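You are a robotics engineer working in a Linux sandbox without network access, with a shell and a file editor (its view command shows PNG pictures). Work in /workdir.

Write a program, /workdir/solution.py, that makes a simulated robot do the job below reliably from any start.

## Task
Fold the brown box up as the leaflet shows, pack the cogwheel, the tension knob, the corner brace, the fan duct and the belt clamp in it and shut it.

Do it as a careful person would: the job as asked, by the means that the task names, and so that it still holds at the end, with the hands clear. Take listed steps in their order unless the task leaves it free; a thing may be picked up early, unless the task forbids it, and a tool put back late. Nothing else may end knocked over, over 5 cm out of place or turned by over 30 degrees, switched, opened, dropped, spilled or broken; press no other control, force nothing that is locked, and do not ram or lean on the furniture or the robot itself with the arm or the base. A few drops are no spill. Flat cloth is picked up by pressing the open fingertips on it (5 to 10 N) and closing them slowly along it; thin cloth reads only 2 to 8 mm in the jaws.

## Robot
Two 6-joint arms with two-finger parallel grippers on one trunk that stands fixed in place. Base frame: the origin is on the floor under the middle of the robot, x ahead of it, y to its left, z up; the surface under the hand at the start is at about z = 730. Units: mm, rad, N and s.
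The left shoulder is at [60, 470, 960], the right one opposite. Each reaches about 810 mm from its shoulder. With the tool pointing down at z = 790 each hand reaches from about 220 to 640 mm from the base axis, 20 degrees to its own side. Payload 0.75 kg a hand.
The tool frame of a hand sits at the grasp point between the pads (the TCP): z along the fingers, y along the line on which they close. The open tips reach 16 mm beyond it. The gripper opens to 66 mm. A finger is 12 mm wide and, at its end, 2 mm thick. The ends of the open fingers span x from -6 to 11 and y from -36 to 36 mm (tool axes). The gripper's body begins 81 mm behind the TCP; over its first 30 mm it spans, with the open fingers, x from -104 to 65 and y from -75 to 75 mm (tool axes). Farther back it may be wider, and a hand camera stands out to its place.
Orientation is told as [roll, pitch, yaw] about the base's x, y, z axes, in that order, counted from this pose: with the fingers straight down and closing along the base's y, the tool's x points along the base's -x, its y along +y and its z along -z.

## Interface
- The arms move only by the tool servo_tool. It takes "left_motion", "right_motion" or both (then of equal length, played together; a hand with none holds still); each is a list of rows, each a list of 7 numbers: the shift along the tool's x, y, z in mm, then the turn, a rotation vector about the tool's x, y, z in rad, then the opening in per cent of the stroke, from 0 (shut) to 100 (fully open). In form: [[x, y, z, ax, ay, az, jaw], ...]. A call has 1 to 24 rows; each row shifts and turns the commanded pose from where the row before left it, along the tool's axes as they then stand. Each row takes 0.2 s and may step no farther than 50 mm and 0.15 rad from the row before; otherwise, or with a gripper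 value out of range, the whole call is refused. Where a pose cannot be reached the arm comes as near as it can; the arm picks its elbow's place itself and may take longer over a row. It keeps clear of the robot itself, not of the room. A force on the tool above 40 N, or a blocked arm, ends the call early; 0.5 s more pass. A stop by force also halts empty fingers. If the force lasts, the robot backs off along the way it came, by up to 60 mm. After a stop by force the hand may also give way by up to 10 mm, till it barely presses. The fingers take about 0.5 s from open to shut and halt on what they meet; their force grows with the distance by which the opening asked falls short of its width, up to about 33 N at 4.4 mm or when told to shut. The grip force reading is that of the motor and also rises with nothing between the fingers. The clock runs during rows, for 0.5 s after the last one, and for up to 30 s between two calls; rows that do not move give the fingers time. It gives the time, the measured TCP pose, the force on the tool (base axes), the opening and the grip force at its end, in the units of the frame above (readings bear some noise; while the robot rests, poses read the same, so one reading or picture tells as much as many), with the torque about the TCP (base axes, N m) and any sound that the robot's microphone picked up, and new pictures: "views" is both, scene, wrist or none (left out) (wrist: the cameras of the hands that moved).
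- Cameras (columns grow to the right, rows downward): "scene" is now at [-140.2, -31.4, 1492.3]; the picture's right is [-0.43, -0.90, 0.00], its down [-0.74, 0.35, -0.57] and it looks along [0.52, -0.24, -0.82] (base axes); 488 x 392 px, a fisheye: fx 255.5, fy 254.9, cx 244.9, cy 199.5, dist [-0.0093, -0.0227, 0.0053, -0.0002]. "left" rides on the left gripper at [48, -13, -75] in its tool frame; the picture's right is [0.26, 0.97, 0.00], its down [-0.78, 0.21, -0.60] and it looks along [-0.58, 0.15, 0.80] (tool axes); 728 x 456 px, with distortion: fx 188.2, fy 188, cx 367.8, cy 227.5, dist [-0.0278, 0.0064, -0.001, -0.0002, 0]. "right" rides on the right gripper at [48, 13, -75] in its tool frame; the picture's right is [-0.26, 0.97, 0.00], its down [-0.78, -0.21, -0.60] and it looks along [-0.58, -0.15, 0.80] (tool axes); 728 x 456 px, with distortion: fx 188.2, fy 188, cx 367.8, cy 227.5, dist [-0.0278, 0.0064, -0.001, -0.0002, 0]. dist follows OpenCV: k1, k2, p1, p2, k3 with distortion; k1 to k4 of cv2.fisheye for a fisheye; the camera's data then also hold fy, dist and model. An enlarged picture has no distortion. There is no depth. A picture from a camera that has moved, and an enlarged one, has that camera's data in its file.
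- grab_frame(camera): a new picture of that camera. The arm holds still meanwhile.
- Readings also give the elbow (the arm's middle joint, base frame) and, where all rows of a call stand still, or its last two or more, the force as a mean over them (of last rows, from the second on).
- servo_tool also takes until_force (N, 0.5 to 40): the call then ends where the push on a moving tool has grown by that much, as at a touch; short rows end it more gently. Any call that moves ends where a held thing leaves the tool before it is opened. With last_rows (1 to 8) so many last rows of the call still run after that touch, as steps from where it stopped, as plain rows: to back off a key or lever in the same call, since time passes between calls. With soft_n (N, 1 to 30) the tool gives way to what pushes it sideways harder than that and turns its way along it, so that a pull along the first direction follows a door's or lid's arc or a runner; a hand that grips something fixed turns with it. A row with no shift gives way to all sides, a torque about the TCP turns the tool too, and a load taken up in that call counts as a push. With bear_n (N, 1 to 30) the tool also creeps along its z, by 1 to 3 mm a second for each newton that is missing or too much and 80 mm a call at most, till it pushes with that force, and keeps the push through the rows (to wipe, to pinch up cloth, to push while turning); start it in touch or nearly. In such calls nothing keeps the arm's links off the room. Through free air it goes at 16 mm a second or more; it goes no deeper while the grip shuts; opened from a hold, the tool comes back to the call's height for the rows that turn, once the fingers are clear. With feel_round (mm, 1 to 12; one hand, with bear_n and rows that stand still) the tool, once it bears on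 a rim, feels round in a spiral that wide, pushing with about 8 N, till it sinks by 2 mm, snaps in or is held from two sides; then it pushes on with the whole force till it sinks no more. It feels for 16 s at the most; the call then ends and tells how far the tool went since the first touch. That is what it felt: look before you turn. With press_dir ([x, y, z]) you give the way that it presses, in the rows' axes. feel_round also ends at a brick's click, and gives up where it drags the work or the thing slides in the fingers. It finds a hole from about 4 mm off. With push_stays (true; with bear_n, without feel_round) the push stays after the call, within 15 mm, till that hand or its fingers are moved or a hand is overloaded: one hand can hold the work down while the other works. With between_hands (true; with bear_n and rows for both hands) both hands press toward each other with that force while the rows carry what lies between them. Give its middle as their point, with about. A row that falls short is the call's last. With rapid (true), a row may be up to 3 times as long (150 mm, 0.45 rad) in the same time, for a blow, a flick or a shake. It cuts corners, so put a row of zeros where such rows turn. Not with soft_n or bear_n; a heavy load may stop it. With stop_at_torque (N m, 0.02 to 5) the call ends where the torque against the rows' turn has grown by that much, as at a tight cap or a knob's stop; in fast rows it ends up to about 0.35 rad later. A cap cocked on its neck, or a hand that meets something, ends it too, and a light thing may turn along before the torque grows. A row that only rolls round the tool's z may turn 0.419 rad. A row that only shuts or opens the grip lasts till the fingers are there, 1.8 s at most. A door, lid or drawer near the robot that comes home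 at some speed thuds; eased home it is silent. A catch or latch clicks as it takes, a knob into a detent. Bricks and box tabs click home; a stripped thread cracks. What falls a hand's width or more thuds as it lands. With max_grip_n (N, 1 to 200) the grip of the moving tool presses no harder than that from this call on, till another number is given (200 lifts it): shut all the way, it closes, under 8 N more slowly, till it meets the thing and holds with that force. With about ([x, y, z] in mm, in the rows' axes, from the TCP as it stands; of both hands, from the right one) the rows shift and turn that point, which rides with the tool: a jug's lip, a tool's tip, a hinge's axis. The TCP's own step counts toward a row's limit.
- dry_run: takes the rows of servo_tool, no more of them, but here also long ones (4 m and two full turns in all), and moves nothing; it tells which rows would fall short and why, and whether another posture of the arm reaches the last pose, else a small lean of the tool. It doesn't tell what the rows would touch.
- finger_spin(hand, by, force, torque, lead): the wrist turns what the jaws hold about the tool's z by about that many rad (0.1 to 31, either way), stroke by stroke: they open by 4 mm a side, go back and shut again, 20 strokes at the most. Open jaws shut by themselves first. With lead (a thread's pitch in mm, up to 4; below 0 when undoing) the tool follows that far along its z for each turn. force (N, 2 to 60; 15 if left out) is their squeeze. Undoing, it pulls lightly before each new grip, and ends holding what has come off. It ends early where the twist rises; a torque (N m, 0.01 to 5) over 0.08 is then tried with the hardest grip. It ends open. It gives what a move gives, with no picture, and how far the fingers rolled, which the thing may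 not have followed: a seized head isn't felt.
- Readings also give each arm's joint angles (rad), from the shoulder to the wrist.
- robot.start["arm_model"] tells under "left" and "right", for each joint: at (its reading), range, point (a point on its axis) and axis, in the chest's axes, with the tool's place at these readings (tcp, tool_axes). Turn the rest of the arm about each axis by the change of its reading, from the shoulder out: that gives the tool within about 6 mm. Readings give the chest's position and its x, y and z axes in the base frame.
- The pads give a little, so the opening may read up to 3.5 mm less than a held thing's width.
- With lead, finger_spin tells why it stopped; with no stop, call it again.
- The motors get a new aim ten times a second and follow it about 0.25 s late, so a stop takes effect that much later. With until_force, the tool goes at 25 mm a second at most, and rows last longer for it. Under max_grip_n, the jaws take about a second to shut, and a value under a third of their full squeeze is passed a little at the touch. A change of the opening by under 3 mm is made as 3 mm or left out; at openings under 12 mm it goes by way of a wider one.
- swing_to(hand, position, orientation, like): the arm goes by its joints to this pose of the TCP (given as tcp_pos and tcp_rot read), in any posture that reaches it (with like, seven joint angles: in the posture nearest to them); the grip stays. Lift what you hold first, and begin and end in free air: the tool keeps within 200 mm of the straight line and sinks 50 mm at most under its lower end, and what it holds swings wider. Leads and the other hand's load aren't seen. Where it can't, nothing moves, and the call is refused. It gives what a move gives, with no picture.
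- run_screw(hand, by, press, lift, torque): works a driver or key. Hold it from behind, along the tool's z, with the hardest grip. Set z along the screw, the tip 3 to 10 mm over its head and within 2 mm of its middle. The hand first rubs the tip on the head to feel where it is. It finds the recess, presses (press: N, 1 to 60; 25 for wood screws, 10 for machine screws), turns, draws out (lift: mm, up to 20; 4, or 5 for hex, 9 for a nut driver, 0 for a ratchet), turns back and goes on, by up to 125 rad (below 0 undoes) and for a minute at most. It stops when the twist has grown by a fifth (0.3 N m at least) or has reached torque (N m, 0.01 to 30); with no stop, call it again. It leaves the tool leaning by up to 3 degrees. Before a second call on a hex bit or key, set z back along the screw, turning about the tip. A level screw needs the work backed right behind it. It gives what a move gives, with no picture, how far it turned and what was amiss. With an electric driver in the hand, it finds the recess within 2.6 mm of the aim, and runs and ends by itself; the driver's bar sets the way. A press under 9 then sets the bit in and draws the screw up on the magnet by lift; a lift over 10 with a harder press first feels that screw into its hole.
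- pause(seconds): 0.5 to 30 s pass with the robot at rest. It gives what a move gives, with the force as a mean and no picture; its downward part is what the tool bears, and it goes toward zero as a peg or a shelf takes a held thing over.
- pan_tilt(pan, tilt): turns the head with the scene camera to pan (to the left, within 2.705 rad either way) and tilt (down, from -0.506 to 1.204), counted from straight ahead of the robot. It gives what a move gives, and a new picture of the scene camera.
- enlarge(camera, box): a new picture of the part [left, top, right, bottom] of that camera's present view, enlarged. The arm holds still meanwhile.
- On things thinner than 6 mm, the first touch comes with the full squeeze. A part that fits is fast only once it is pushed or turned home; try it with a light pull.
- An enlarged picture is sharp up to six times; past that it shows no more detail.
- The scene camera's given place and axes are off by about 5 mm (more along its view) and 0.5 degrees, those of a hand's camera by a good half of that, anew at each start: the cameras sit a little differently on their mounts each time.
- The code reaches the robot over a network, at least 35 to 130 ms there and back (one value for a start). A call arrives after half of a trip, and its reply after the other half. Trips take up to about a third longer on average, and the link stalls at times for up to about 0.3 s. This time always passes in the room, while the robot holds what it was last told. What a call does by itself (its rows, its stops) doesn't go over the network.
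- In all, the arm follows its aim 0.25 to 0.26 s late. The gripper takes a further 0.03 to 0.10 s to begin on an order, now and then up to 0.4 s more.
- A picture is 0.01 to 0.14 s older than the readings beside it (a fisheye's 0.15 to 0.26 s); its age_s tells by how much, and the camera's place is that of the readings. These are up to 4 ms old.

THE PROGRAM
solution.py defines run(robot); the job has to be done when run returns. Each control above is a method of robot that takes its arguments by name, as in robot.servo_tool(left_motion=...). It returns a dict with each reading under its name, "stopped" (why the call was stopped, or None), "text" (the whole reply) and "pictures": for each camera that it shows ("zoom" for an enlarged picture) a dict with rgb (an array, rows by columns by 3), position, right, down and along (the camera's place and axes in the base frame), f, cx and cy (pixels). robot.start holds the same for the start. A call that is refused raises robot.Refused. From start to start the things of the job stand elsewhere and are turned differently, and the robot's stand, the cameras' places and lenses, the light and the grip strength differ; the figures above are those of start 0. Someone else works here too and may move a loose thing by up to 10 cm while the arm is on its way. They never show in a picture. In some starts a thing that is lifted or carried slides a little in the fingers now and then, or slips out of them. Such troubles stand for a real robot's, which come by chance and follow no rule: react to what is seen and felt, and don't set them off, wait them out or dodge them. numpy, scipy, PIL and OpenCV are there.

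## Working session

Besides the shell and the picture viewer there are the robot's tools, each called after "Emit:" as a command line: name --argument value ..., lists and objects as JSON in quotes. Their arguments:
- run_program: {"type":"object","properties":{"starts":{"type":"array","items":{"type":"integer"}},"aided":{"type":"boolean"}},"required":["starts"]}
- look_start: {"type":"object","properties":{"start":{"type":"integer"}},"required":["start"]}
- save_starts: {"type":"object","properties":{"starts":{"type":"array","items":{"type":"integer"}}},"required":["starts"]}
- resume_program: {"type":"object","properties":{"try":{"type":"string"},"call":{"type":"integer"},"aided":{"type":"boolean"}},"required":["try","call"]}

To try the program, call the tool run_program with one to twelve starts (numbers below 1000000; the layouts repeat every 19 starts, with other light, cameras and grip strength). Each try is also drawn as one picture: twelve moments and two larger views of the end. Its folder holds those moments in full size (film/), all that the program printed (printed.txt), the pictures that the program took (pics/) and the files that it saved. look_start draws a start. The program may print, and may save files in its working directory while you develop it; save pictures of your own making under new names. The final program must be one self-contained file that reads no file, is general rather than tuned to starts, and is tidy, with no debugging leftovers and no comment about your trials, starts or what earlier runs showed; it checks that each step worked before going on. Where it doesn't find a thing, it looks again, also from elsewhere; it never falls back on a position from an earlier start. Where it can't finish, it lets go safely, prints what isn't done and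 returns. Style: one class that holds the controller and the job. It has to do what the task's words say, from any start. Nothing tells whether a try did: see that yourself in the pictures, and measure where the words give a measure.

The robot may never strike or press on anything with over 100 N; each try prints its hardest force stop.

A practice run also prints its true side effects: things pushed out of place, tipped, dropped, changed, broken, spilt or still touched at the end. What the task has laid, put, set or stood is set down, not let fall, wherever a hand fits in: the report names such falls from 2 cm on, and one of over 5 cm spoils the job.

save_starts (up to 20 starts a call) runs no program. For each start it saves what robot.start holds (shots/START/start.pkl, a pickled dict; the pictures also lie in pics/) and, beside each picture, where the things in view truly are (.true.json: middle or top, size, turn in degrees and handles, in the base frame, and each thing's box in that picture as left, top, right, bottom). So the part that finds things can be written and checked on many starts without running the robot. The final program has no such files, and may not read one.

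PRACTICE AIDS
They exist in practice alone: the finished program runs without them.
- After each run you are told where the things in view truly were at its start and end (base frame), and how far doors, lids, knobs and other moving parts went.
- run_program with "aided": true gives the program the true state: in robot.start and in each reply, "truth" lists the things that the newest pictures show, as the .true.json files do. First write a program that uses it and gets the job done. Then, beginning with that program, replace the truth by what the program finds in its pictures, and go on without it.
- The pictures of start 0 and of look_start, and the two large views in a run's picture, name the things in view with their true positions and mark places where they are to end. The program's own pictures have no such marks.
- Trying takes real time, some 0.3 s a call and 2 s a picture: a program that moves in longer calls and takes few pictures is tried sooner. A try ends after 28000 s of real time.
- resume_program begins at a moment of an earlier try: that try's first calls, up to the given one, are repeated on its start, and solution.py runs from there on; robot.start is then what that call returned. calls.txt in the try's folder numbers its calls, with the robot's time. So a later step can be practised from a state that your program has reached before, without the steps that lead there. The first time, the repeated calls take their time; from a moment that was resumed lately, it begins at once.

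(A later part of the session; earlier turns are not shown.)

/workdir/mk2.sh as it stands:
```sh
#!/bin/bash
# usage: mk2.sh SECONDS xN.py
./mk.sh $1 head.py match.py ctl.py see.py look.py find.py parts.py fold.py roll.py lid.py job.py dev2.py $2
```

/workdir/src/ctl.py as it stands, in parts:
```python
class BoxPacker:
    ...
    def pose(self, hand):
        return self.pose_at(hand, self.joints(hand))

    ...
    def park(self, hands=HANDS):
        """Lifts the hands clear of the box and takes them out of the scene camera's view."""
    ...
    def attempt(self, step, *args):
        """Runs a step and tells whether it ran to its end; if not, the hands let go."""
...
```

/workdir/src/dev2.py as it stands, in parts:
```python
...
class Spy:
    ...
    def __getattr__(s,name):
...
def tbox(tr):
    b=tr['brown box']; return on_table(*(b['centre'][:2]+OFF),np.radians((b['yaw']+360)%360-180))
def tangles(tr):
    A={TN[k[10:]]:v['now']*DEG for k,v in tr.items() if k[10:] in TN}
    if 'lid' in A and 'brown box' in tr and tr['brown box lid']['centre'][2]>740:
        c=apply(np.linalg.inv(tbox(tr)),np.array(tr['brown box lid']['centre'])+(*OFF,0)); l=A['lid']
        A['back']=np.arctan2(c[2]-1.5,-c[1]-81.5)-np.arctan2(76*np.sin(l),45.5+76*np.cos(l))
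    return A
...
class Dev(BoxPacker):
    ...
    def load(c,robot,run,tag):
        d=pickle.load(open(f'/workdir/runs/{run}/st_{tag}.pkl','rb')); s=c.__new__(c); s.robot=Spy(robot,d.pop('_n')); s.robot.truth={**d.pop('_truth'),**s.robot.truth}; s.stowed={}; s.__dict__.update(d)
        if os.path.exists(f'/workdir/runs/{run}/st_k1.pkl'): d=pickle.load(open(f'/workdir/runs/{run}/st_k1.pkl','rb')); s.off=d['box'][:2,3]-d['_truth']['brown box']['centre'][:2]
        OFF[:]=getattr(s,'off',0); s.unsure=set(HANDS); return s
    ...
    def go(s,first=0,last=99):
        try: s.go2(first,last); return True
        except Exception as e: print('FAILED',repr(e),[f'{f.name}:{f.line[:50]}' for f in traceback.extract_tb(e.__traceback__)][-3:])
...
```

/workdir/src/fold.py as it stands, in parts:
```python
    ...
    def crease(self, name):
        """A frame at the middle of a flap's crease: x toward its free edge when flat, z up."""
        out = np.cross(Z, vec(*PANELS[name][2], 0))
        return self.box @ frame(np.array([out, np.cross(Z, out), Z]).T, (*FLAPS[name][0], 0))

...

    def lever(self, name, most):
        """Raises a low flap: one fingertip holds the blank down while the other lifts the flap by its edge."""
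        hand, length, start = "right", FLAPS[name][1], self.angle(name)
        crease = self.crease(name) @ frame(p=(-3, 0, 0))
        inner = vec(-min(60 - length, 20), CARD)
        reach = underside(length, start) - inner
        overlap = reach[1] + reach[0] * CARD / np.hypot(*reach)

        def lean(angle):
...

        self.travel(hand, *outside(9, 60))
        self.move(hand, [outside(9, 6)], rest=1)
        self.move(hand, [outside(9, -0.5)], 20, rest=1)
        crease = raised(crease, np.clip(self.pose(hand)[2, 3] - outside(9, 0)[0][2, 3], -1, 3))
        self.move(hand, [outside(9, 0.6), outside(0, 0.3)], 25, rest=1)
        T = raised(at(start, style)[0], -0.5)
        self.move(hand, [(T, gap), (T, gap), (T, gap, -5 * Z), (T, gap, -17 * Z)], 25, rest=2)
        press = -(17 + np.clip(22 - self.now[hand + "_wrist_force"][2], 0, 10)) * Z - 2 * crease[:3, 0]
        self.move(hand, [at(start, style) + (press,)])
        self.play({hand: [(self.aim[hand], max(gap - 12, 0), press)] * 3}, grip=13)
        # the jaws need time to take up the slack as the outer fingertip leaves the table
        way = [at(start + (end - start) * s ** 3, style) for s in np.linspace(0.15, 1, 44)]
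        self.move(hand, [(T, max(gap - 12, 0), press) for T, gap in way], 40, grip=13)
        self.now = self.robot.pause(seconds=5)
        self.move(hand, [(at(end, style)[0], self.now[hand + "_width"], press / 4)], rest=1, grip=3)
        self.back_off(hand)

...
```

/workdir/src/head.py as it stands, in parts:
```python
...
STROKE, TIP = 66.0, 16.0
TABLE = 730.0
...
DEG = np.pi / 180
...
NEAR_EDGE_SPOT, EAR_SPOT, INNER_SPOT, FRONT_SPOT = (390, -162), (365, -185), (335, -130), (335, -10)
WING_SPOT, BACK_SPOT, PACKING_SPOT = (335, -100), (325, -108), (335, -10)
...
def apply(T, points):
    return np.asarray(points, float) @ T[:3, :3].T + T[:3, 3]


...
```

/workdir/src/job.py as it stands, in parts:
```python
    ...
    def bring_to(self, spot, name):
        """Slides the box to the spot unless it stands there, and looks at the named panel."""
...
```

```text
truly, at the start (base frame, mm): brown box middle [438.0, -230.0, 731.0], turned 175.0 degrees; cogwheel middle [310.0, 88.0, 738.0], turned -22.0 degrees; brown box inside top [438.0, -232.0, 733.0], turned 175.0 degrees; tension knob middle [624.0, 105.0, 738.0], turned 96.0 degrees; corner brace middle [415.0, 3.0, 739.0], turned -96.0 degrees; fan duct middle [494.0, 56.0, 738.0], turned -9.0 degrees; belt clamp middle [431.0, 88.0, 738.0], turned 29.0 degrees; top bearing middle [375.0, 260.0, 735.0], turned -90.0 degrees; bed spacer middle [440.0, 275.0, 738.0], turned -90.0 degrees; hand knob middle [315.0, 260.0, 739.0], turned -90.0 degrees; bed spacer middle [440.0, 325.0, 738.0], turned -90.0 degrees; brown box inner wall middle [451.0, -75.0, 731.0], turned to -0.0 degrees (shut 90.0, open 0.0); bed plate middle [365.0, 345.0, 734.0], turned -94.0 degrees; brown box right front ear middle [339.0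, -114.0, 731.0], turned to -0.0 degrees (shut 90.0, open 0.0); brown box right side middle [329.0, -221.0, 731.0], turned to -0.0 degrees (shut 90.0, open 0.0); brown box wall top middle [449.0, -100.0, 731.0], turned to -0.0 degrees (shut 90.0, open 0.0)
truly, at the end (base frame, mm): brown box middle [330.0, -3.0, 731.0], turned -180.0 degrees; brown box inside top [330.0, -4.0, 733.0], turned -180.0 degrees; bed plate middle [365.0, 345.0, 734.0], turned -94.0 degrees; top bridge middle [320.0, 510.0, 738.0], turned -88.0 degrees; hand knob middle [315.0, 260.0, 739.0], turned -90.0 degrees; lift base middle [460.0, 510.0, 755.0], turned -90.0 degrees; bed arm middle [532.0, 324.0, 744.0], turned -88.0 degrees; lift motor middle [455.0, 655.0, 760.0], turned -85.0 degrees; stepper driver middle [325.0, -685.0, 742.0], turned -82.0 degrees; stepper driver middle [385.0, -685.0, 742.0], turned -81.0 degrees; brown box wall top middle [329.0, 76.0, 776.0], turned to 93.0 degrees (shut 90.0, open 0.0); brown box front wall middle [329.0, 79.0, 754.0], turned to 89.4 degrees (shut 90.0, open 0.0); brown box back wall middle [330.0, -85.0, 754.0], turned to 87.3 degrees (shut 90.0, open 0.0); brown box inner wall middle [329.0, 72.0, 754.0], turned to 86.1 degrees (shut 90.0, open 0.0); brown box right front ear middle [271.0, 76.0, 754.0], turned to 89.6 degrees (shut 90.0, open 0.0); brown box left front ear middle [387.0, 76.0, 754.0], turned to 89.6 degrees (shut 90.0, open 0.0)
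truly, parts that move: brown box inner wall turns from 90 (shut) to 0 (open) degrees: -0 at the start, -0 to 109.3 on the way, 86.1 at the end; brown box right front ear turns from 90 (shut) to 0 (open) degrees: -0 at the start, -27.1 to 149.4 on the way, 89.6 at the end; brown box right side turns from 90 (shut) to 0 (open) degrees: -0 at the start, -0 to 147.5 on the way, 89.6 at the end; brown box wall top turns from 90 (shut) to 0 (open) degrees: -0 at the start, -0 to 99.4 on the way, 93 at the end; brown box right lid wing turns from 90 (shut) to 0 (open) degrees: 0 at the start, -0.1 to 154.4 on the way, 91.5 at the end; brown box right back ear turns from 90 (shut) to 0 (open) degrees: 0 at the start, -27.6 to 154.9 on the way, 89.4 at the end; brown box lid turns from 90 (shut) to 0 (open) degrees: -0 at the start, -0.9 to 94.6 on the way, 94.6 at the end; brown box back wall turns from 90 (shut) to 0 (open) degrees: -0 at the start, -1.2 to 90.6 on the way, 87.3 at the end

start 67: the program ran to its end; ended at 2067 s after 831 calls; force stops 2, the hardest at 53 N; side effects: none; picture: runs/088_start67/film.png
truly, at the start (base frame, mm): brown box middle [321.0, -185.0, 731.0], turned -170.0 degrees; cogwheel middle [368.0, 197.0, 738.0], turned 84.0 degrees; brown box inside top [322.0, -187.0, 733.0], turned -170.0 degrees; tension knob middle [448.0, 0.0, 738.0], turned -81.0 degrees; corner brace middle [520.0, -98.0, 739.0], turned -62.0 degrees; fan duct middle [527.0, 123.0, 738.0], turned 13.0 degrees; belt clamp middle [382.0, 117.0, 738.0], turned 131.0 degrees; brown box left side middle [429.0, -166.0, 731.0], turned to 0.0 degrees (shut 90.0, open 0.0); brown box left back ear middle [446.0, -268.0, 731.0], turned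 to 0.0 degrees (shut 90.0, open 0.0); brown box back wall middle [339.0, -288.0, 731.0], turned to -0.0 degrees (shut 90.0, open 0.0); brown box inner wall middle [295.0, -32.0, 731.0], turned to -0.0 degrees (shut 90.0, open 0.0); brown box left front ear middle [410.0, -61.0, 731.0], turned to -0.0 degrees (shut 90.0, open 0.0); brown box wall top middle [299.0, -57.0, 731.0], turned to -0.0 degrees (shut 90.0, open 0.0); top bearing middle [325.0, 260.0, 735.0], turned -90.0 degrees; brown box front wall middle [303.0, -82.0, 731.0], turned to -0.0 degrees (shut 90.0, open 0.0); hand knob middle [265.0, 260.0, 739.0], turned -90.0 degrees
truly, at the end (base frame, mm): brown box middle [330.0, -9.0, 731.0], turned 180.0 degrees; brown box inside top [330.0, -11.0, 733.0], turned 180.0 degrees; corner brace middle [328.0, -8.0, 742.0], turned 0.0 degrees; bed plate middle [315.0, 345.0, 734.0], turned -94.0 degrees; top bridge middle [270.0, 510.0, 738.0], turned -88.0 degrees; lift base middle [410.0, 510.0, 755.0], turned -90.0 degrees; hand knob middle [265.0, 260.0, 739.0], turned -90.0 degrees; bed arm middle [482.0, 324.0, 744.0], turned -88.0 degrees; lift motor middle [405.0, 655.0, 760.0], turned -85.0 degrees; stepper driver middle [335.0, -685.0, 742.0], turned -81.0 degrees; stepper driver middle [275.0, -685.0, 742.0], turned -82.0 degrees; brown box back wall middle [330.0, -92.0, 754.0], turned to 87.4 degrees (shut 90.0, open 0.0); lift leaflet middle [689.0, 440.0, 863.0], turned -90.0 degrees; brown box wall top middle [331.0, 69.0, 776.0], turned to 93.9 degrees (shut 90.0, open 0.0); brown box left back ear middle [391.0, -88.0, 754.0], turned to 89.4 degrees (shut 90.0, open 0.0); brown box right back ear middle [268.0, -87.0, 754.0], turned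 to 89.4 degrees (shut 90.0, open 0.0)
truly, parts that move: brown box left side turns from 90 (shut) to 0 (open) degrees: 0 at the start, 0 to 142.9 on the way, 90.2 at the end; brown box left back ear turns from 90 (shut) to 0 (open) degrees: 0 at the start, -14.5 to 155 on the way, 89.4 at the end; brown box back wall turns from 90 (shut) to 0 (open) degrees: -0 at the start, -1.1 to 90.6 on the way, 87.4 at the end; brown box inner wall turns from 90 (shut) to 0 (open) degrees: -0 at the start, -0.1 to 109.3 on the way, 85.2 at the end; brown box left front ear turns from 90 (shut) to 0 (open) degrees: -0 at the start, -14.2 to 152.3 on the way, 89.6 at the end; brown box wall top turns from 90 (shut) to 0 (open) degrees: -0 at the start, -0 to 97.8 on the way, 93.9 at the end; brown box front wall turns from 90 (shut) to 0 (open) degrees: -0 at the start, -0.1 to 91.6 on the way, 89.4 at the end; brown box lid turns from 90 (shut) to 0 (open) degrees: -0 at the start, -1.1 to 95.1 on the way, 95.1 at the end
```

```bash
cd /workdir; ./lgs 088_start44 6 6 | cut -c1-2500; for s in 33 34 35 36 37 38 40 43 45 67; do ./lgs 088_start$s 6 6 | cut -c1-900 | grep -v '^$'; done
```

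```text
##### 088_start44 
6: >c corner brace left >s [42,9,19]true[47,1,20] >bend_top [51,59,29]true[53,54,26] >roll_front STOP roll_front [50,85,29]true[53,44,70] >roll_front !! 566 (left): 40 N STOP roll_front >s [50,32,69]true[52,19,72] >roll_front [50,72,30]true[53,28,72] >roll_front >s [50,72,30]true[52,28,72] >roll_front [50,72,30]true[53,28,72] >roll_front >s [51,72,28]true[52,28,72] >roll_front [51,72,28]true[53,28,72] >roll_front >s [51,72,27]true[52,28,72] >roll_front >s [51,72,29]true[52,28,72] >roll_front [51,72,30]true[53,28,72] >roll_front >s [51,72,28]true[52,28,72] >roll_front [51,72,28]true[53,28,72] >roll_front >s [49,72,35]true[53,31,73] >roll_front !! 1050 (left): the held thing left the tool; the commanded pose is now the measured one STOP roll_front [50,72,33]true[53,31,73] >roll_front >s [51,72,33]true[52,31,73] >roll_front >s [51,72,32]true[53,31,73] >roll_front [50,72,33]true[53,31,73] >roll_front >s [51,72,32]true[52,31,73] >roll_front [51,72,33]true[53,31,73] >roll_front FAILED Unfinished('the front wall is not folded') ['attempt:step(*args)', 'told:try: f()', 'fold_front:raise Unfinished("the front wall is not folded")']

##### 088_start33 
6: >c fan duct left >s [48,4,10] >bend_top [54,58,33]true[53,57,29] >roll_front !! 442 (left): 40 N STOP roll_front [52,72,30]true[53,47,55] >roll_front !! 470 (left): 40 N STOP roll_front [54,72,38]true[53,57,53] >roll_front !! 510 (left): 40 N :: 516 ['heard: click, click'] [89,91,88]true[89,82,97] >press [89,90,89]
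##### 088_start34 
6: >s [0,0,2] >L [3,0,0]true[0,0,8] >lift_front >c tension knob left >s [54,0,0]true[49,1,10] >bend_top [55,58,36] >roll_front :: 449 ['heard: click, click'] [89,94,85]true[89,80,99] >press [89,94,84]
##### 088_start35 
6: >c corner brace left >s [49,4,11]true[47,1,20] >bend_top [50,58,28]true[53,57,20] >roll_front :: 432 ['heard: click, click'] [89,91,88]true[89,80,99] >press [89,95,84]
##### 088_start36 
6: >s [0,0,2] >L [0,0,1] >L >s [0,0,1] >L [0,0,1] >L >s [0,0,3]true[0,0,10] >L [6,0,6]true[0,0,19] >lift_front >s [49,4,13]true[47,1,21] >bend_top [50,58,29]true[53,57,23] >roll_front :: 486 ['heard: click, click'] [88,93,87]true[89,80,99] >press [89,94,86]
##### 088_start37 
6: >s [0,0,2] >L [1,6,4]true[0,0,7] >lift_front >c belt clamp left >s [50,2,2]true[48,1,10] err(-3,-1,0.4) >bend_top [54,58,35]true[53,57,31] >roll_front :: 372 ['heard: click, click'] [90,91,87]true[89,80,98] >press !! 386 (right): 40 N STOP press [90,93,85]
##### 088_start38 
6: >c fan duct left >s [49,4,10]true[48,1,16] >bend_top [51,87,45]true[53,56,16] >roll_front !! 403 (left): 40 N :: 409 ['heard: click, click'] >s [90,90,89]true[89,81,98] >press [90,91,86]
##### 088_start40 
6: >c belt clamp left >s [48,4,12] >bend_top [54,58,38] >roll_front :: 451 ['heard: click, click'] [90,90,88]true[89,80,99] >press [90,93,85]
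##### 088_start43 
6: >s [0,0,1] >L [1,0,1]true[0,0,6] >L >s [2,6,4]true[0,0,16] >lift_front >s [51,4,6]true[48,1,18] >bend_top [54,58,37] >roll_front :: 388 ['heard: click, click'] !! 390 (left): 40 N STOP roll_front [90,90,87]true[89,80,99] err(-3,1,0.8) >press [89,97,82]
##### 088_start45 
6: >c cogwheel left >s [38,9,20]true[48,1,12] q [53,79,69] >bend_top [50,27,60]true[53,58,16] >roll_front :: 401 ['heard: click, click'] [90,84,94]true[89,81,98] >press [90,90,88]
##### 088_start67 
6: >c corner brace left >s [54,0,1]true[48,1,11] >bend_top [55,58,35] >roll_front :: 445 ['heard: click, click'] [90,89,89]true[89,82,97] >press [90,96,83]
```

```bash
cd /workdir; for s in 33 34 35 36 37 38 40 43 45 67; do ./lgs 088_start$s 10 13 | tr '\n' ' ' | sed -E "s/'front ear.': [0-9]+,? ?//g; s/'side.': (89|90),? ?//g; s/'back ear.': (89|90),? ?//g; s/ tilt [0-9]+ w [0-9]+ from [^]]*\]//g; s/[a-z]+ ?[a-z]+: +\([-0-9,.]+\) \(array\([^)]*\), [-0-9.]+, 0\)//g; s/  +/ /g" | cut -c1-1100; echo; done
```

```text
##### 088_start33 10: >s [0,0] >raise_back [31,0] 11: >s >c fan duct left 12: [32,0] >close_lid [90,90]true[88,94] 13: END cpu 236 {'front': 89, 'lid': 94, 'wing+': 90, 'back': 88, 'flap': 85, 'top': 93, 'inner': 86, 'wing-': 91} 

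##### 088_start34 10: >s [0,0] >raise_back [37,0] 11: >s >c corner brace left 12: [37,0] err(2,-2,-0.7) >close_lid [90,90]true[88,95] 13: END cpu 270 {'inner': 85, 'top': 94, 'wing+': 89, 'lid': 95, 'front': 89, 'flap': 85, 'back': 88, 'wing-': 92} 

##### 088_start35 10: >s [0,0] >raise_back [34,0] 11: >s >c tension knob left 12: [35,0] >close_lid [88,92] 13: END cpu 232 {'front': 89, 'back': 88, 'top': 94, 'inner': 85, 'wing+': 90, 'flap': 86, 'lid': 94, 'wing-': 90, } 

##### 088_start36 10: >s [0,0] >raise_back [29,0] 11: >s >c corner brace left 12: [29,0] >close_lid [89,91]true[88,95] 13: END cpu 244 {'front': 89, 'top': 94, 'back': 88, 'inner': 85, 'wing+': 89, 'flap': 85, 'wing-': 89, 'lid': 95} 

##### 088_start37 10: >s [0,0] >raise_back [32,1] 11: >s >c corner brace left 12: [31,2] >close_lid [85,95] 13: END cpu 199 {'front': 89, 'top': 94, 'back': 88, 'inner': 85, 'flap': 85, 'lid': 95, 'wing-': 93, 'wing+': 89, } 

##### 088_start38 10: >s [0,0] >raise_back [35,0] 11: >s >c tension knob left 12: [36,0] >close_lid [85,95] err(1,3,0.6) 13: END cpu 212 {'front': 89, 'top': 94, 'inner': 85, 'back': 88, 'wing+': 89, 'lid': 94, 'flap': 85, 'wing-': 93} 

##### 088_start40 10: >s [0,0] >raise_back [35,1] 11: >s >c cogwheel left 12: [35,0] >close_lid [87,93] 13: END cpu 271 {'inner': 85, 'top': 94, 'front': 89, 'back': 89, 'wing-': 88, 'wing+': 88, 'lid': 93, 'flap': 86} 

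##### 088_start43 10: >s [0,0] >raise_back [31,0] 11: >s err(-1,-1,1.2) >c tension knob left 12: [31,1] >close_lid [88,91]true[88,95] 13: END cpu 209 {'front': 89, 'top': 94, 'inner': 85, 'back': 88, 'flap': 85, 'lid': 95, 'wing+': 88, 'wing-': 88} 

##### 088_start45 10: >s [0,0] >raise_back [30,1] 11: >s >c fan duct left 12: [30,1] >close_lid [88,92] 13: END cpu 210 {'inner': 86, 'top': 93, 'wing-': 92, 'lid': 95, 'back': 88, 'front': 89, 'wing+': 89, 'flap': 85} 

##### 088_start67 10: >s [0,0] >raise_back [29,0] 11: >s >c fan duct left 12: [26,4]true[30,-1] err(3,0,0.1) >close_lid [85,95] 13: END cpu 208 {'back': 88, 'inner': 85, 'top': 94, 'front': 89, 'lid': 95, 'wing-': 93, 'flap': 84, 'wing+': 90} 
```

```bash
cd /workdir; ls -la runs/088_*/log.txt | awk '{printf "%s ",$8}'; echo; for s in 33 34 35 36 37 38 40 43 44 45 67; do echo "$s: carries $(grep -c '> [0-9]* carry' runs/088_start$s/log.txt) levers $(grep -c '> [0-9]* lever' runs/088_start$s/log.txt) | $(grep -E 'STOP (carry|shift|turn_ear|scoop|tip_over|raise_back|close_lid|draw|lift)|none|block|STEP|refused|\?\? locate' runs/088_start$s/log.txt | sed -E 's/ +/ /g' | cut -c1-90 | tr '\n' ';')"; done; grep -n "> .*\(roll_front\|bend_top\)" runs/088_start44/log.txt | head -4; for s in 34 40; do ./lg 088_start$s 2 9 | grep -v "^[a-z ]*:  (" | sed -E 's/\(([0-9]+),(-?[0-9]+),(-?[0-9]+)\.[0-9]\) \[/[/g; s/> [0-9]+ />/g; s/ tilt [0-9]+ w [0-9]+ from.*//; s/\(call [0-9]+\)//; s/lever [a-z+-]+/L/g; s/true\[[0-9,]*\]//g' | cut -c1-300; done
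```

```text
22:17 22:24 22:16 22:17 22:11 22:12 22:25 22:13 22:27 22:12 22:13 
33: carries 9 levers 14 | 
34: carries 11 levers 27 |  ?? locate 111 q 1.15 moved 50 (326,-180,-12.8); STOP carry raise Stopped(f"the {name} is not in the fingers") the tension knob is not in ;
35: carries 8 levers 17 |  ?? locate 50 q 1.05 moved 39 (321,-125,-4.0); STOP turn_ear self.move(hand, [(T, 0), (T, 0), (T, 0), (T, 0, push)], 40) out of reach; STOP carry raise Stopped(f"the {name} is not in the fingers") the cogwheel is not in the ;
36: carries 6 levers 19 | 
37: carries 6 levers 11 | 
38: carries 9 levers 13 | 
40: carries 10 levers 27 | 
43: carries 5 levers 14 | 
44: carries 5 levers 12 | 
45: carries 9 levers 12 |  STOP turn_ear self.move(hand, [(T, 26)], 80, rest=1) out of reach;
67: carries 10 levers 12 | 
72:   > 472 bend_top 
74:   > 501 roll_front 
77:   > 540 roll_front 
82:   > 597 roll_front 
##### 088_start34 
== 2 the far side  [2] >L [14] >L [25] >L [47] >draw side+ ?? locate 111 q 1.15 moved 50 (326,-180,-12.8) [39] >stand_up side+ [82]
== 3 the near side  >shift [3] >L [19] >L >shift [36] >stand_up side- [84]
== 4 the front ears  >shift [-1] >turn_ear front ear+ >carry corner brace left
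== 5 the back ears  [-1] >turn_ear back ear+ [92] [-3] >turn_ear back ear- [91]
== 6 the front wall  >shift [0,0,2] >L [3,0,0] >lift_front >carry tension knob left
== 7 the far wing  >shift [1] >L [5] >L [5] >L >shift [3] err(1,-3,-0.4) >L [4] err(1,-3,-0.1) >L >shift [4] err(0,-3,-0.9) >L [4] err(1,-3,-0.4) >L >shift [4] >L [8] err(2,-3,0.3) >L >shift [24] err(2,-3,0.1) >L [28] err(1,-3,-0.1) >stand_up wing+ >shift [89]
== 8 the near wing  >shift [0] >L [3] >L [4] >L >shift [2] >L [0] >L [2] >L >shift [3] >L !! 846 (right hand):  52 N STOP L.move(hand, [(T, max(gap - 12, 0), press) for T, gap in [17] >L !! 862 (right hand):  52 N STOP L.move(hand, [(T, max(gap - 12, 0), press) for T, gap in >shift [26] >L >shift [4
== 9 the tuck flap  [0] err(-0,-3,0.6) q [89,58] >L [17] err(-1,-3,0.7) >L >shift [40] >stand_up flap [64]
##### 088_start40 
== 2 the far side  [1] >L [17] >L [31] >stand_up side+ [87]
== 3 the near side  >shift [3] >L [15] >L !! 131 (right hand):  40 N STOP L.move(hand, [(T, max(gap - 12, 0), press) for T, gap in [21] >L >shift [33] >stand_up side- [84]
== 4 the front ears  >shift [-4] >turn_ear front ear+ [89] [-1] >turn_ear front ear- >shift [83]
== 5 the back ears  [-6] >turn_ear back ear+ [92] [0] >turn_ear back ear- [91]
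== 6 the front wall  >carry belt clamp left
== 7 the far wing  >shift [2] q [93,57] >L [4] >L >shift [2] >L [12] >L >shift [35] >stand_up wing+ [90] q [93,59]
== 8 the near wing  >shift [2] >L [3] >L [4] >L >shift [2] >L [4] >L >shift [21] >L [34] >stand_up wing- [87]
== 9 the tuck flap  [0] >L [0] >L [0] >L >shift [0] >L [0] >L [0] >L >shift [0] >L [0] >L [6] >L >shift [26] >L [37] >stand_up flap >shift [73]
```

```bash
cd /workdir; python3 - <<'E'
p='src/fold.py'; s=open(p).read()
s=s.replace('def lever(self, name, most):','def lever(self, name, most, extra=0):')
s=s.replace('press = -(17 + np.clip(22','press = -(17 + 5 * extra + np.clip(22')
s=s.replace('* 3}, grip=13)','* 3}, grip=13 + 3 * extra)').replace('in way], 40, grip=13)','in way], 40, grip=13 + 3 * extra)')
open(p,'w').write(s)
E
cat > src/x33.py <<'E'
def run(robot):
    global TRACE,CHUNK,ZMAX,FULL
    if robot.start['clock']>100:
        d=Dev.load(robot,'088_start44','501')
        TRACE=('front','top','inner','side+'); CHUNK=12; ZMAX=100; d.QUIET=('shift','press','carry'); d.LIMIT=2; d.go(6,6)
        TRACE=False; d.park(); robot.grab_frame(camera='scene'); return
    d=Dev(robot); d.go(0,2); spy=d.robot; on={}
    def servo(**k):
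        C=on.get('c'); low=C is not None and d.pose('right')[2,3]<TABLE+30 and sys._getframe(2).f_code.co_name!='back_off'
        r=Spy.__getattr__(spy,'servo_tool')(**k,**({'views':'scene'} if low else {}))
        if low:
            d.now=r; w=r['right_width']/2; T=np.linalg.inv(tbox(spy.truth)@C)@d.pose('right'); a,b=sorted((apply(T,[0,k*w,TIP]) for k in (1,-1)),key=lambda p:p[0])
            on['t']+=f" | {a[0]:.0f},{a[2]:.1f};{b[0]:.0f},{b[2]:.1f} w{2*w:.0f}/{d.gap['right']:.0f} F{r['right_wrist_force'][2]:.0f} g{r['right_grip_force']:.0f} a{tangles(spy.truth).get(on['n'],0)/DEG:.0f}"
        return r
    spy.servo_tool=servo
    try:
        for name,spot in (('wing+',WING_SPOT),('flap',NEAR_EDGE_SPOT),('wing-',NEAR_EDGE_SPOT)):
            for extra in (0,0,1,1,None):
                d.bring_to(spot,name)
                if extra is None or tangles(spy.truth).get(name,0)>4*DEG: break
                on.update(c=np.linalg.inv(d.box)@d.crease(name),t='',n=name); d.attempt(d.lever,name,75*DEG,extra); print('     X',name,extra,on['t']); on.clear()
    except Exception as e: print('FAILED',repr(e),traceback.format_exc()[-300:])
E
./mk2.sh 3000 x33.py
```

```text
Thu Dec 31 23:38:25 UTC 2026
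```

Emit:
run_program --starts '[34,40,22]' --aided true

```text
start 34: the program ran to its end; ended at 710 s after 300 calls; force stops 1, the hardest at 44 N; side effects: none; picture: runs/089_start34/film.png
truly, at the start (base frame, mm): brown box middle [311.0, -186.0, 731.0], turned 172.0 degrees; cogwheel middle [427.0, 52.0, 738.0], turned 23.0 degrees; brown box inside top [310.0, -188.0, 733.0], turned 172.0 degrees; tension knob middle [492.0, -100.0, 738.0], turned 3.0 degrees; corner brace middle [331.0, 64.0, 739.0], turned 176.0 degrees; fan duct middle [285.0, 196.0, 738.0], turned 158.0 degrees; belt clamp middle [230.0, 105.0, 738.0], turned -29.0 degrees; brown box inner wall middle [331.0, -32.0, 731.0], turned to -0.0 degrees (shut 90.0, open 0.0); bed spacer middle [340.0, 275.0, 738.0], turned -90.0 degrees; brown box left back ear middle [405.0, -303.0, 731.0], turned to 0.0 degrees (shut 90.0, open 0.0); brown box wall top middle [328.0, -57.0, 731.0], turned to -0.0 degrees (shut 90.0, open 0.0); top bearing middle [275.0, 260.0, 735.0], turned -90.0 degrees; brown box left side middle [419.0, -200.0, 731.0], turned to 0.0 degrees (shut 90.0, open 0.0); bed arm middle [432.0, 324.0, 744.0], turned -88.0 degrees; brown box left lid wing middle [382.0, -403.0, 731.0], turned to 0.0 degrees (shut 90.0, open 0.0); brown box left front ear middle [433.0, -94.0, 731.0], turned to -0.0 degrees (shut 90.0, open 0.0)
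truly, at the end (base frame, mm): brown box middle [388.0, -161.0, 732.0], turned 180.0 degrees; cogwheel middle [478.0, 178.0, 738.0], turned -30.0 degrees; brown box inside top [388.0, -162.0, 733.0], turned 180.0 degrees; tension knob middle [377.0, 158.0, 738.0], turned 74.0 degrees; corner brace middle [418.0, 218.0, 739.0], turned 150.0 degrees; fan duct middle [285.0, 196.0, 738.0], turned 158.0 degrees; belt clamp middle [479.0, 79.0, 738.0], turned 30.0 degrees; brown box right lid wing middle [288.0, -366.0, 734.0], turned to 8.6 degrees (shut 90.0, open 0.0); brown box lid middle [387.0, -364.0, 731.0], turned to 0.0 degrees (shut 90.0, open 0.0); brown box right back ear middle [278.0, -264.0, 732.0], turned to 0.2 degrees (shut 90.0, open 0.0); brown box lid flap middle [387.0, -458.0, 735.0], turned to 12.3 degrees (shut 90.0, open 0.0); brown box back wall middle [387.0, -265.0, 732.0], turned to -0.0 degrees (shut 90.0, open 0.0); brown box left lid wing middle [486.0, -367.0, 736.0], turned to 13.7 degrees (shut 90.0, open 0.0); brown box left back ear middle [476.0, -265.0, 754.0], turned to -1.1 degrees (shut 90.0, open 0.0); brown box right side middle [279.0, -160.0, 732.0], turned to 0.1 degrees (shut 90.0, open 0.0); bed plate middle [265.0, 345.0, 734.0], turned -94.0 degrees
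truly, parts that move: brown box inner wall turns from 90 (shut) to 0 (open) degrees: -0 at the start, -0 to -0 on the way, -0 at the end; brown box left back ear turns from 90 (shut) to 0 (open) degrees: 0 at the start, -13.5 to 0 on the way, -1.1 at the end; brown box wall top turns from 90 (shut) to 0 (open) degrees: -0 at the start, -0 to -0 on the way, 0 at the end; brown box left side turns from 90 (shut) to 0 (open) degrees: 0 at the start, 0 to 142.4 on the way, 84.9 at the end; brown box left lid wing turns from 90 (shut) to 0 (open) degrees: 0 at the start, 0 to 13.8 on the way, 13.7 at the end; brown box left front ear turns from 90 (shut) to 0 (open) degrees: -0 at the start, -13.2 to 0.1 on the way, -1.1 at the end; brown box lid turns from 90 (shut) to 0 (open) degrees: -0 at the start, -0 to 0.1 on the way, 0 at the end; brown box front wall turns from 90 (shut) to 0 (open) degrees: -0 at the start, -0 to 0.2 on the way, 0 at the end

start 40: the program ran to its end; ended at 550 s after 216 calls; force stops 0; side effects: none; picture: runs/089_start40/film.png
truly, at the start (base frame, mm): brown box middle [350.0, -135.0, 731.0], turned -155.0 degrees; cogwheel middle [547.0, 27.0, 738.0], turned 64.0 degrees; brown box inside top [351.0, -136.0, 733.0], turned -155.0 degrees; tension knob middle [432.0, 163.0, 738.0], turned -47.0 degrees; corner brace middle [400.0, 86.0, 739.0], turned 57.0 degrees; fan duct middle [528.0, -46.0, 738.0], turned -59.0 degrees; belt clamp middle [266.0, 102.0, 738.0], turned 69.0 degrees; brown box inner wall middle [284.0, 6.0, 731.0], turned to -0.0 degrees (shut 90.0, open 0.0); brown box left front ear middle [403.0, 8.0, 731.0], turned to -0.0 degrees (shut 90.0, open 0.0); brown box wall top middle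 [295.0, -17.0, 731.0], turned to -0.0 degrees (shut 90.0, open 0.0); top bearing middle [325.0, 260.0, 735.0], turned -90.0 degrees; brown box front wall middle [306.0, -41.0, 731.0], turned to -0.0 degrees (shut 90.0, open 0.0); hand knob middle [265.0, 260.0, 739.0], turned -90.0 degrees; bed spacer middle [390.0, 275.0, 738.0], turned -90.0 degrees; brown box right side middle [251.0, -181.0, 731.0], turned to 0.0 degrees (shut 90.0, open 0.0); brown box back wall middle [394.0, -229.0, 731.0], turned to -0.0 degrees (shut 90.0, open 0.0)
truly, at the end (base frame, mm): brown box middle [389.0, -148.0, 732.0], turned -179.0 degrees; cogwheel middle [547.0, 27.0, 738.0], turned 64.0 degrees; brown box inside top [389.0, -150.0, 733.0], turned -179.0 degrees; tension knob middle [432.0, 163.0, 738.0], turned -47.0 degrees; corner brace middle [293.0, 200.0, 739.0], turned 120.0 degrees; fan duct middle [352.0, 159.0, 738.0], turned -30.0 degrees; belt clamp middle [532.0, 179.0, 738.0], turned 31.0 degrees; brown box right lid wing middle [293.0, -355.0, 737.0], turned to 18.4 degrees (shut 90.0, open 0.0); brown box lid middle [391.0, -351.0, 731.0], turned to 0.0 degrees (shut 90.0, open 0.0); brown box right back ear middle [281.0, -253.0, 732.0], turned to 0.4 degrees (shut 90.0, open 0.0); brown box lid flap middle [392.0, -445.0, 738.0], turned to 20.6 degrees (shut 90.0, open 0.0); brown box back wall middle [390.0, -252.0, 732.0], turned to -0.1 degrees (shut 90.0, open 0.0); brown box left lid wing middle [489.0, -353.0, 737.0], turned to 20.3 degrees (shut 90.0, open 0.0); brown box left back ear middle [480.0, -251.0, 754.0], turned to -1.2 degrees (shut 90.0, open 0.0); brown box right side middle [280.0, -149.0, 732.0], turned to 0.2 degrees (shut 90.0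, open 0.0); bed plate middle [315.0, 345.0, 734.0], turned -94.0 degrees
truly, parts that move: brown box inner wall turns from 90 (shut) to 0 (open) degrees: -0 at the start, -0 to -0 on the way, -0 at the end; brown box left front ear turns from 90 (shut) to 0 (open) degrees: -0 at the start, -4.1 to -0 on the way, -1.2 at the end; brown box wall top turns from 90 (shut) to 0 (open) degrees: -0 at the start, -0 to -0 on the way, 0 at the end; brown box front wall turns from 90 (shut) to 0 (open) degrees: -0 at the start, -0 to 0.1 on the way, 0 at the end; brown box right side turns from 90 (shut) to 0 (open) degrees: 0 at the start, 0 to 0.2 on the way, 0.2 at the end; brown box back wall turns from 90 (shut) to 0 (open) degrees: -0 at the start, -0.1 to 0.5 on the way, -0.1 at the end; brown box right lid wing turns from 90 (shut) to 0 (open) degrees: 0 at the start, 0 to 46.8 on the way, 18.4 at the end; brown box right back ear turns from 90 (shut) to 0 (open) degrees: 0 at the start, 0 to 0.5 on the way, 0.4 at the end

start 22: the program ran to its end; ended at 765 s after 307 calls; force stops 2, the hardest at 40 N; side effects: none; picture: runs/089_start22/film.png
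truly, at the start (base frame, mm): brown box middle [299.0, -277.0, 731.0], turned 172.0 degrees; cogwheel middle [518.0, 119.0, 738.0], turned -20.0 degrees; brown box inside top [299.0, -279.0, 733.0], turned 172.0 degrees; tension knob middle [384.0, -2.0, 738.0], turned -79.0 degrees; corner brace middle [455.0, -47.0, 739.0], turned -99.0 degrees; fan duct middle [273.0, 85.0, 738.0], turned 72.0 degrees; belt clamp middle [398.0, 106.0, 738.0], turned -98.0 degrees; brown box left front ear middle [421.0, -186.0, 731.0], turned to -0.0 degrees (shut 90.0, open 0.0); brown box front wall middle [313.0, -174.0, 731.0], turned to -0.0 degrees (shut 90.0, open 0.0); brown box wall top middle [316.0, -148.0, 731.0], turned to -0.0 degrees (shut 90.0, open 0.0); brown box left side middle [407.0, -292.0, 731.0], turned to 0.0 degrees (shut 90.0, open 0.0); brown box inner wall middle [320.0, -123.0, 731.0], turned to -0.0 degrees (shut 90.0, open 0.0); brown box right front ear middle [205.0, -157.0, 731.0], turned to -0.0 degrees (shut 90.0, open 0.0); brown box right side middle [191.0, -262.0, 731.0], turned to -0.0 degrees (shut 90.0, open 0.0); bed spacer middle [340.0, 275.0, 738.0], turned -90.0 degrees; top bearing middle [275.0, 260.0, 735.0], turned -90.0 degrees
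truly, at the end (base frame, mm): brown box middle [393.0, -163.0, 732.0], turned -179.0 degrees; cogwheel middle [518.0, 119.0, 738.0], turned -20.0 degrees; brown box inside top [393.0, -164.0, 733.0], turned -179.0 degrees; tension knob middle [304.0, 181.0, 738.0], turned -145.0 degrees; corner brace middle [423.0, 202.0, 739.0], turned 60.0 degrees; fan duct middle [502.0, 200.0, 738.0], turned 60.0 degrees; belt clamp middle [361.0, 139.0, 738.0], turned -60.0 degrees; brown box right lid wing middle [296.0, -370.0, 734.0], turned to 7.6 degrees (shut 90.0, open 0.0); brown box lid middle [395.0, -366.0, 731.0], turned to -0.0 degrees (shut 90.0, open 0.0); brown box right back ear middle [285.0, -267.0, 732.0], turned to 0.4 degrees (shut 90.0, open 0.0); brown box lid flap middle [396.0, -459.0, 739.0], turned to 25.6 degrees (shut 90.0, open 0.0); brown box back wall middle [394.0, -267.0, 732.0], turned to 0.0 degrees (shut 90.0, open 0.0); brown box left lid wing middle [494.0, -368.0, 734.0], turned to 9.3 degrees (shut 90.0, open 0.0); brown box right side middle [284.0, -164.0, 732.0], turned to 0.1 degrees (shut 90.0, open 0.0); brown box left back ear middle [488.0, -264.0, 754.0], turned to -15.1 degrees (shut 90.0, open 0.0); bed plate middle [265.0, 345.0, 734.0], turned -94.0 degrees
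truly, parts that move: brown box left front ear turns from 90 (shut) to 0 (open) degrees: -0 at the start, -31.6 to -0 on the way, -14.7 at the end; brown box front wall turns from 90 (shut) to 0 (open) degrees: -0 at the start, -0 to 0.1 on the way, 0.1 at the end; brown box wall top turns from 90 (shut) to 0 (open) degrees: -0 at the start, -0 to -0 on the way, -0 at the end; brown box left side turns from 90 (shut) to 0 (open) degrees: 0 at the start, 0 to 149.1 on the way, 88.9 at the end; brown box inner wall turns from 90 (shut) to 0 (open) degrees: -0 at the start, -0 to -0 on the way, -0 at the end; brown box right front ear turns from 90 (shut) to 0 (open) degrees: -0 at the start, -0 to 0.1 on the way, 0.1 at the end; brown box right side turns from 90 (shut) to 0 (open) degrees: -0 at the start, -0 to 0.1 on the way, 0.1 at the end; brown box back wall turns from 90 (shut) to 0 (open) degrees: -0 at the start, -0.1 to 0.2 on the way, 0 at the end
```

Emit:
resume_program --try "088_start44" --call 501 --aided true

```text
start 44: the program ran to its end; ended at 1359 s after 55 calls; force stops 1, the hardest at 40 N; side effects: none; picture: runs/090_start44/film.png
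truly, at the start (base frame, mm): brown box middle [434.0, -216.0, 731.0], turned 144.0 degrees; cogwheel middle [492.0, 30.0, 738.0], turned 18.0 degrees; brown box inside top [433.0, -217.0, 733.0], turned 144.0 degrees; tension knob middle [423.0, 24.0, 738.0], turned 28.0 degrees; corner brace middle [307.0, 68.0, 739.0], turned 67.0 degrees; fan duct middle [555.0, 14.0, 738.0], turned 97.0 degrees; belt clamp middle [587.0, 120.0, 738.0], turned 140.0 degrees; brown box right side middle [345.0, -152.0, 731.0], turned to -0.0 degrees (shut 90.0, open 0.0); brown box right back ear middle [285.0, -236.0, 731.0], turned to 0.0 degrees (shut 90.0, open 0.0); hand knob middle [315.0, 260.0, 739.0], turned -90.0 degrees; top bearing middle [375.0, 260.0, 735.0], turned -90.0 degrees; brown box right front ear middle [408.0, -66.0, 731.0], turned to -0.0 degrees (shut 90.0, open 0.0); brown box back wall middle [373.0, -301.0, 731.0], turned to -0.0 degrees (shut 90.0, open 0.0); bed spacer middle [440.0, 275.0, 738.0], turned -90.0 degrees; brown box front wall middle [495.0, -131.0, 731.0], turned to -0.0 degrees (shut 90.0, open 0.0); brown box right lid wing middle [232.0, -325.0, 731.0], turned to 0.0 degrees (shut 90.0, open 0.0)
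truly, at the end (base frame, mm): brown box middle [330.0, -13.0, 732.0], turned -179.0 degrees; cogwheel middle [520.0, 202.0, 738.0], turned -4.0 degrees; brown box inside top [330.0, -15.0, 733.0], turned -179.0 degrees; tension knob middle [420.0, 221.0, 738.0], turned 118.0 degrees; corner brace middle [321.0, 179.0, 739.0], turned -61.0 degrees; fan duct middle [555.0, 14.0, 738.0], turned 97.0 degrees; belt clamp middle [587.0, 120.0, 738.0], turned 140.0 degrees; bed plate middle [365.0, 345.0, 734.0], turned -94.0 degrees; brown box lid flap middle [335.0, -311.0, 732.0], turned to 0.0 degrees (shut 90.0, open 0.0); bed spacer middle [440.0, 375.0, 738.0], turned -90.0 degrees; top bridge middle [320.0, 510.0, 738.0], turned -88.0 degrees; bed spacer middle [440.0, 325.0, 738.0], turned -90.0 degrees; hand knob middle [315.0, 260.0, 739.0], turned -90.0 degrees; top bearing middle [375.0, 260.0, 735.0], turned -90.0 degrees; bed spacer middle [440.0, 275.0, 738.0], turned -90.0 degrees; lift base middle [460.0, 510.0, 755.0], turned -90.0 degrees
truly, parts that move: brown box right side turns from 90 (shut) to 0 (open) degrees: -0 at the start, -0.1 to 142.8 on the way, 89.6 at the end; brown box right back ear turns from 90 (shut) to 0 (open) degrees: 0 at the start, -14.3 to 152.7 on the way, 91.1 at the end; brown box right front ear turns from 90 (shut) to 0 (open) degrees: -0 at the start, -14 to 153.2 on the way, 89.6 at the end; brown box back wall turns from 90 (shut) to 0 (open) degrees: -0 at the start, -0.8 to 0.2 on the way, 0.1 at the end; brown box front wall turns from 90 (shut) to 0 (open) degrees: -0 at the start, -0.1 to 91.6 on the way, 89.4 at the end; brown box right lid wing turns from 90 (shut) to 0 (open) degrees: 0 at the start, 0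 to 0 on the way, 0 at the end; brown box lid turns from 90 (shut) to 0 (open) degrees: -0 at the start, -0.3 to 0.2 on the way, 0 at the end; brown box left lid wing turns from 90 (shut) to 0 (open) degrees: 0 at the start, 0 to 0.1 on the way, 0.1 at the end
```

```bash
cd /workdir; for s in 34 40 22; do echo "## $s"; grep -E "^     X|FAILED|!!" runs/089_start$s/log.txt | awk -F'|' '{o=$1; for(i=3;i<=NF&&i<=9;i++) o=o "|" $i; print o}' | cut -c5-330; done; sed -n '3,$p' runs/090_start44/log.txt | cut -c4-100
```

```text
## 34
 X wing+ 0  | -23,7.5;33,1.5 w57/57 F-5 g0 a0 | -23,4.1;34,1.2 w57/57 F16 g0 a0 | -24,4.2;33,1.2 w57/57 F21 g0 a0 | -15,3.5;34,1.0 w49/45 F17 g12 a-0 | -15,3.7;34,6.7 w49/38 F21 g11 a9 | -16,4.5;15,22.2 w36/38 F13 g0 a14 | -13,6.2;16,23.5 w34/36 F0 g0 a14 
 X flap 0  | -16,7.2;39,1.7 w56/56 F-3 g0 a0 | -16,4.0;40,0.8 w56/56 F18 g0 a-0 | -16,3.8;40,0.8 w56/56 F16 g0 a-0 | -9,3.6;39,1.0 w48/44 F18 g12 a0 | -9,3.9;39,7.2 w48/38 F19 g11 a10 | -5,4.7;28,23.9 w38/38 F20 g0 a12 | -5,6.9;27,26.0 w37/38 F-1 g0 a12
 X wing- 0  | -17,6.6;40,0.7 w57/57 F4 g0 a0 | -17,3.6;39,0.4 w56/57 F9 g0 a0 | -17,3.6;39,0.4 w56/57 F19 g0 a0 | -16,3.5;39,0.5 w55/45 F23 g12 a0 | -16,3.4;38,6.8 w54/38 F20 g10 a10 | -16,3.8;16,21.5 w37/38 F29 g0 a0 | -14,6.1;17,23.9 w36/36 F-0 g0 a0 
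 X wing- 0  | -17,7.0;40,1.1 w57/57 F2 g0 a0 | -16,3.5;41,0.4 w57/57 F8 g0 a0 | -16,3.5;41,0.3 w57/57 F22 g0 a0 | -17,3.5;38,0.3 w55/45 F25 g12 a0 | -16,3.6;38,7.2 w55/38 F23 g13 a11 | -16,4.2;15,21.9 w36/38 F29 g0 a0 | -14,7.1;16,24.9 w35/36 F1 g0 a0 
! 285 servo_tool stopped in row 14 (right hand): the force on the tool passed its limit at 44 N (the readings are from after th
 X wing- 1  | -19,6.4;38,0.8 w58/57 F12 g3 a0 | -18,3.4;39,0.3 w57/57 F14 g2 a0 | -19,3.4;39,0.3 w57/57 F27 g2 a0 | -18,2.8;39,-0.2 w57/45 F29 g14 a0 | -18,3.3;38,7.2 w56/38 F27 g15 a11 | -19,4.2;40,21.2 w62/38 F4 g0 a9 | -28,64.8;35,82.4 w66/66 F-7 g0 a9
## 40
 X wing+ 0  | -20,4.9;37,-0.6 w57/57 F-4 g1 a0 | -20,2.3;37,-0.3 w56/57 F17 g0 a0 | -20,2.2;36,-0.5 w56/57 F21 g0 a0 | -19,2.1;36,-0.4 w56/45 F22 g11 a0 | -20,2.3;35,6.4 w55/38 F22 g12 a11 | -16,3.2;15,21.4 w36/38 F18 g0 a20 | -13,4.8;16,22.4 w34/35 F2 g0 a20 
 X flap 0  | -14,3.8;43,-1.6 w58/56 F16 g4 a0 | -17,1.1;40,-2.0 w57/56 F20 g2 a0 | -17,1.1;40,-2.0 w57/56 F22 g2 a0 | -16,1.1;39,-1.9 w55/44 F21 g13 a0 | -16,1.6;38,5.5 w54/38 F22 g12 a11 | -8,3.0;29,24.7 w43/38 F22 g9 a43 | -5,5.1;30,26.2 w41/41 F0 g0 a21 
 X wing- 0  | -16,3.3;44,-1.6 w60/57 F27 g8 a0 | -19,1.3;39,-1.7 w58/57 F26 g2 a0 | -19,1.5;39,-1.4 w58/57 F22 g2 a0 | -18,1.5;37,-1.4 w55/45 F20 g13 a0 | -18,2.0;37,5.5 w54/39 F18 g11 a10 | -13,2.2;28,26.0 w48/39 F26 g10 a47 | -11,3.5;20,21.3 w36/36 F-3 g0 a18 
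## 22
 X wing+ 0  | -19,8.1;37,2.3 w57/57 F-6 g0 a0 | -18,3.8;38,0.9 w57/57 F16 g0 a0 | -20,3.5;38,0.4 w57/57 F18 g2 a0 | -16,3.5;37,0.8 w53/45 F18 g11 a-0 | -17,3.2;36,6.3 w53/39 F20 g13 a9 | -18,4.5;15,22.6 w37/39 F17 g0 a9 | -14,6.9;16,24.7 w35/36 F3 g0 a9 
 X flap 0  | -19,6.6;36,1.1 w56/56 F-2 g0 a0 | -20,3.5;36,0.7 w56/56 F12 g0 a0 | -20,3.5;36,0.7 w56/56 F21 g0 a0 | -20,3.1;35,0.4 w55/44 F23 g11 a0 | -19,3.2;35,7.1 w54/38 F22 g12 a11 | -19,4.5;23,29.4 w49/38 F30 g11 a50
 X wing- 0  | -19,6.4;38,0.9 w57/57 F7 g0 a-0 | -19,3.8;37,0.8 w56/57 F10 g0 a-0 | -20,3.9;36,0.7 w56/57 F19 g0 a-0 | -17,3.2;36,0.5 w53/45 F23 g11 a0 | -17,3.7;35,7.1 w52/38 F17 g12 a10 | -16,3.9;14,21.1 w35/38 F30 g0 a0 | -15,6.2;14,23.0 w34/34 F-1 g0 a0 
 X wing- 0  | -22,6.5;35,1.1 w58/57 F15 g3 a0 | -22,3.3;35,0.5 w57/57 F20 g3 a0 | -23,3.5;35,0.6 w57/57 F21 g3 a0 | -22,3.4;34,0.5 w57/45 F25 g11 a0 | -19,3.8;33,7.6 w52/38 F15 g12 a10 | -15,4.2;18,22.8 w37/38 F18 g0 a0 | -15,6.6;16,24.6 w36/37 F-0 g0 a0 
! 276 servo_tool stopped in row 20 (right hand): the force on the tool passed its limit at 40 N (the readings are from after th
 X wing- 1  | -18,7.3;38,1.5 w57/57 F3 g0 a-0 | -19,4.1;37,0.9 w56/57 F11 g0 a-0 | -18,3.5;38,0.5 w56/57 F20 g0 a-0 | -16,3.4;37,0.6 w53/45 F26 g17 a0 | -13,3.4;37,7.1 w50/38 F25 g15 a10 | -14,4.3;19,23.6 w38/38 F6 g0 a0 | -29,60.4;10,82.4 w44/44 F-7 g0 a0
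! 292 servo_tool stopped in row 14 (right hand): the force on the tool passed its limit at 40 N (the readings are from after th
 X wing- 1  | -19,8.6;37,2.8 w56/57 F4 g0 a0 | -16,3.4;40,0.5 w56/57 F10 g0 a0 | -17,3.4;39,0.5 w56/57 F24 g0 a0 | -14,2.9;38,0.2 w52/45 F30 g13 a0 | -12,3.3;37,6.7 w49/38 F25 g14 a10 | -11,3.9;40,18.8 w52/38 F12 g0 a8 | -15,62.8;41,79.5 w58/58 F-7 g0 a8
> 510 roll_front 
  513r -39,25 w40 F-6,5 (326,-10,1.0) 53,54,26,82
  514r -38,25 w2 F7,7 (327,-10,1.0) 52,54,26,90
  516l 130,44|106,56 w27 F6,4  52,54,26,90
  517l 92,44|53,55 w41 F10,3  79,68,28,90
  518l 96,38|56,47 w41 F7,5  75,74,36,90
  519l 96,33|53,41 w44 F12,8  77,77,40,90
  520l 93,31|49,38 w44 F11,8  78,72,49,90
  521l 92,29|48,36 w44 F1,8  79,73,50,91
  522l 89,23|48,29 w42 F8,6  83,75,55,91
  523l 90,16|52,20 w39 F8,5 (326,-10,1.0) 87,84,59,91
  524l 91,16|52,20 w39 F4,-0  87,88,56,91
  525l 89,14|56,17 w33 F9,5  88,95,54,91
  526l 83,16|65,16 w18 F8,6  88,85,79,90
  527l 90,4|56,3 w34 F18,14 (326,-11,1.0) 88,84,74,90
  528l 84,7|49,7 w35 F-7,-0 (328,-12,1.0) 87,82,65,90
  529l 83,8|74,8 w8 F-10,-2 (329,-14,1.0) 90,72,109,90
  530l 83,8|75,8 w8 F-15,15  90,72,108,90
:: 531 ['heard: click, click']
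  532l 92,4|71,4 w21 F2,3 (328,-12,1.0) 89,80,99,90
  533l 91,73|25,73 w66 F0,-6 (328,-13,1.0) 89,80,99,90
 t1320 inner (328,-13,0.7) [90,90,86]true[89,80,99]
> 542 press 
 t1349 inner (329,-14,0.6) [90,91,86] q [90,103,59]
 cpu 24 {'side-': 90, 'back ear-': 91, 'front ear-': 90, 'back': 0, 'front': 89, 'wing-': 0, 'lid
```

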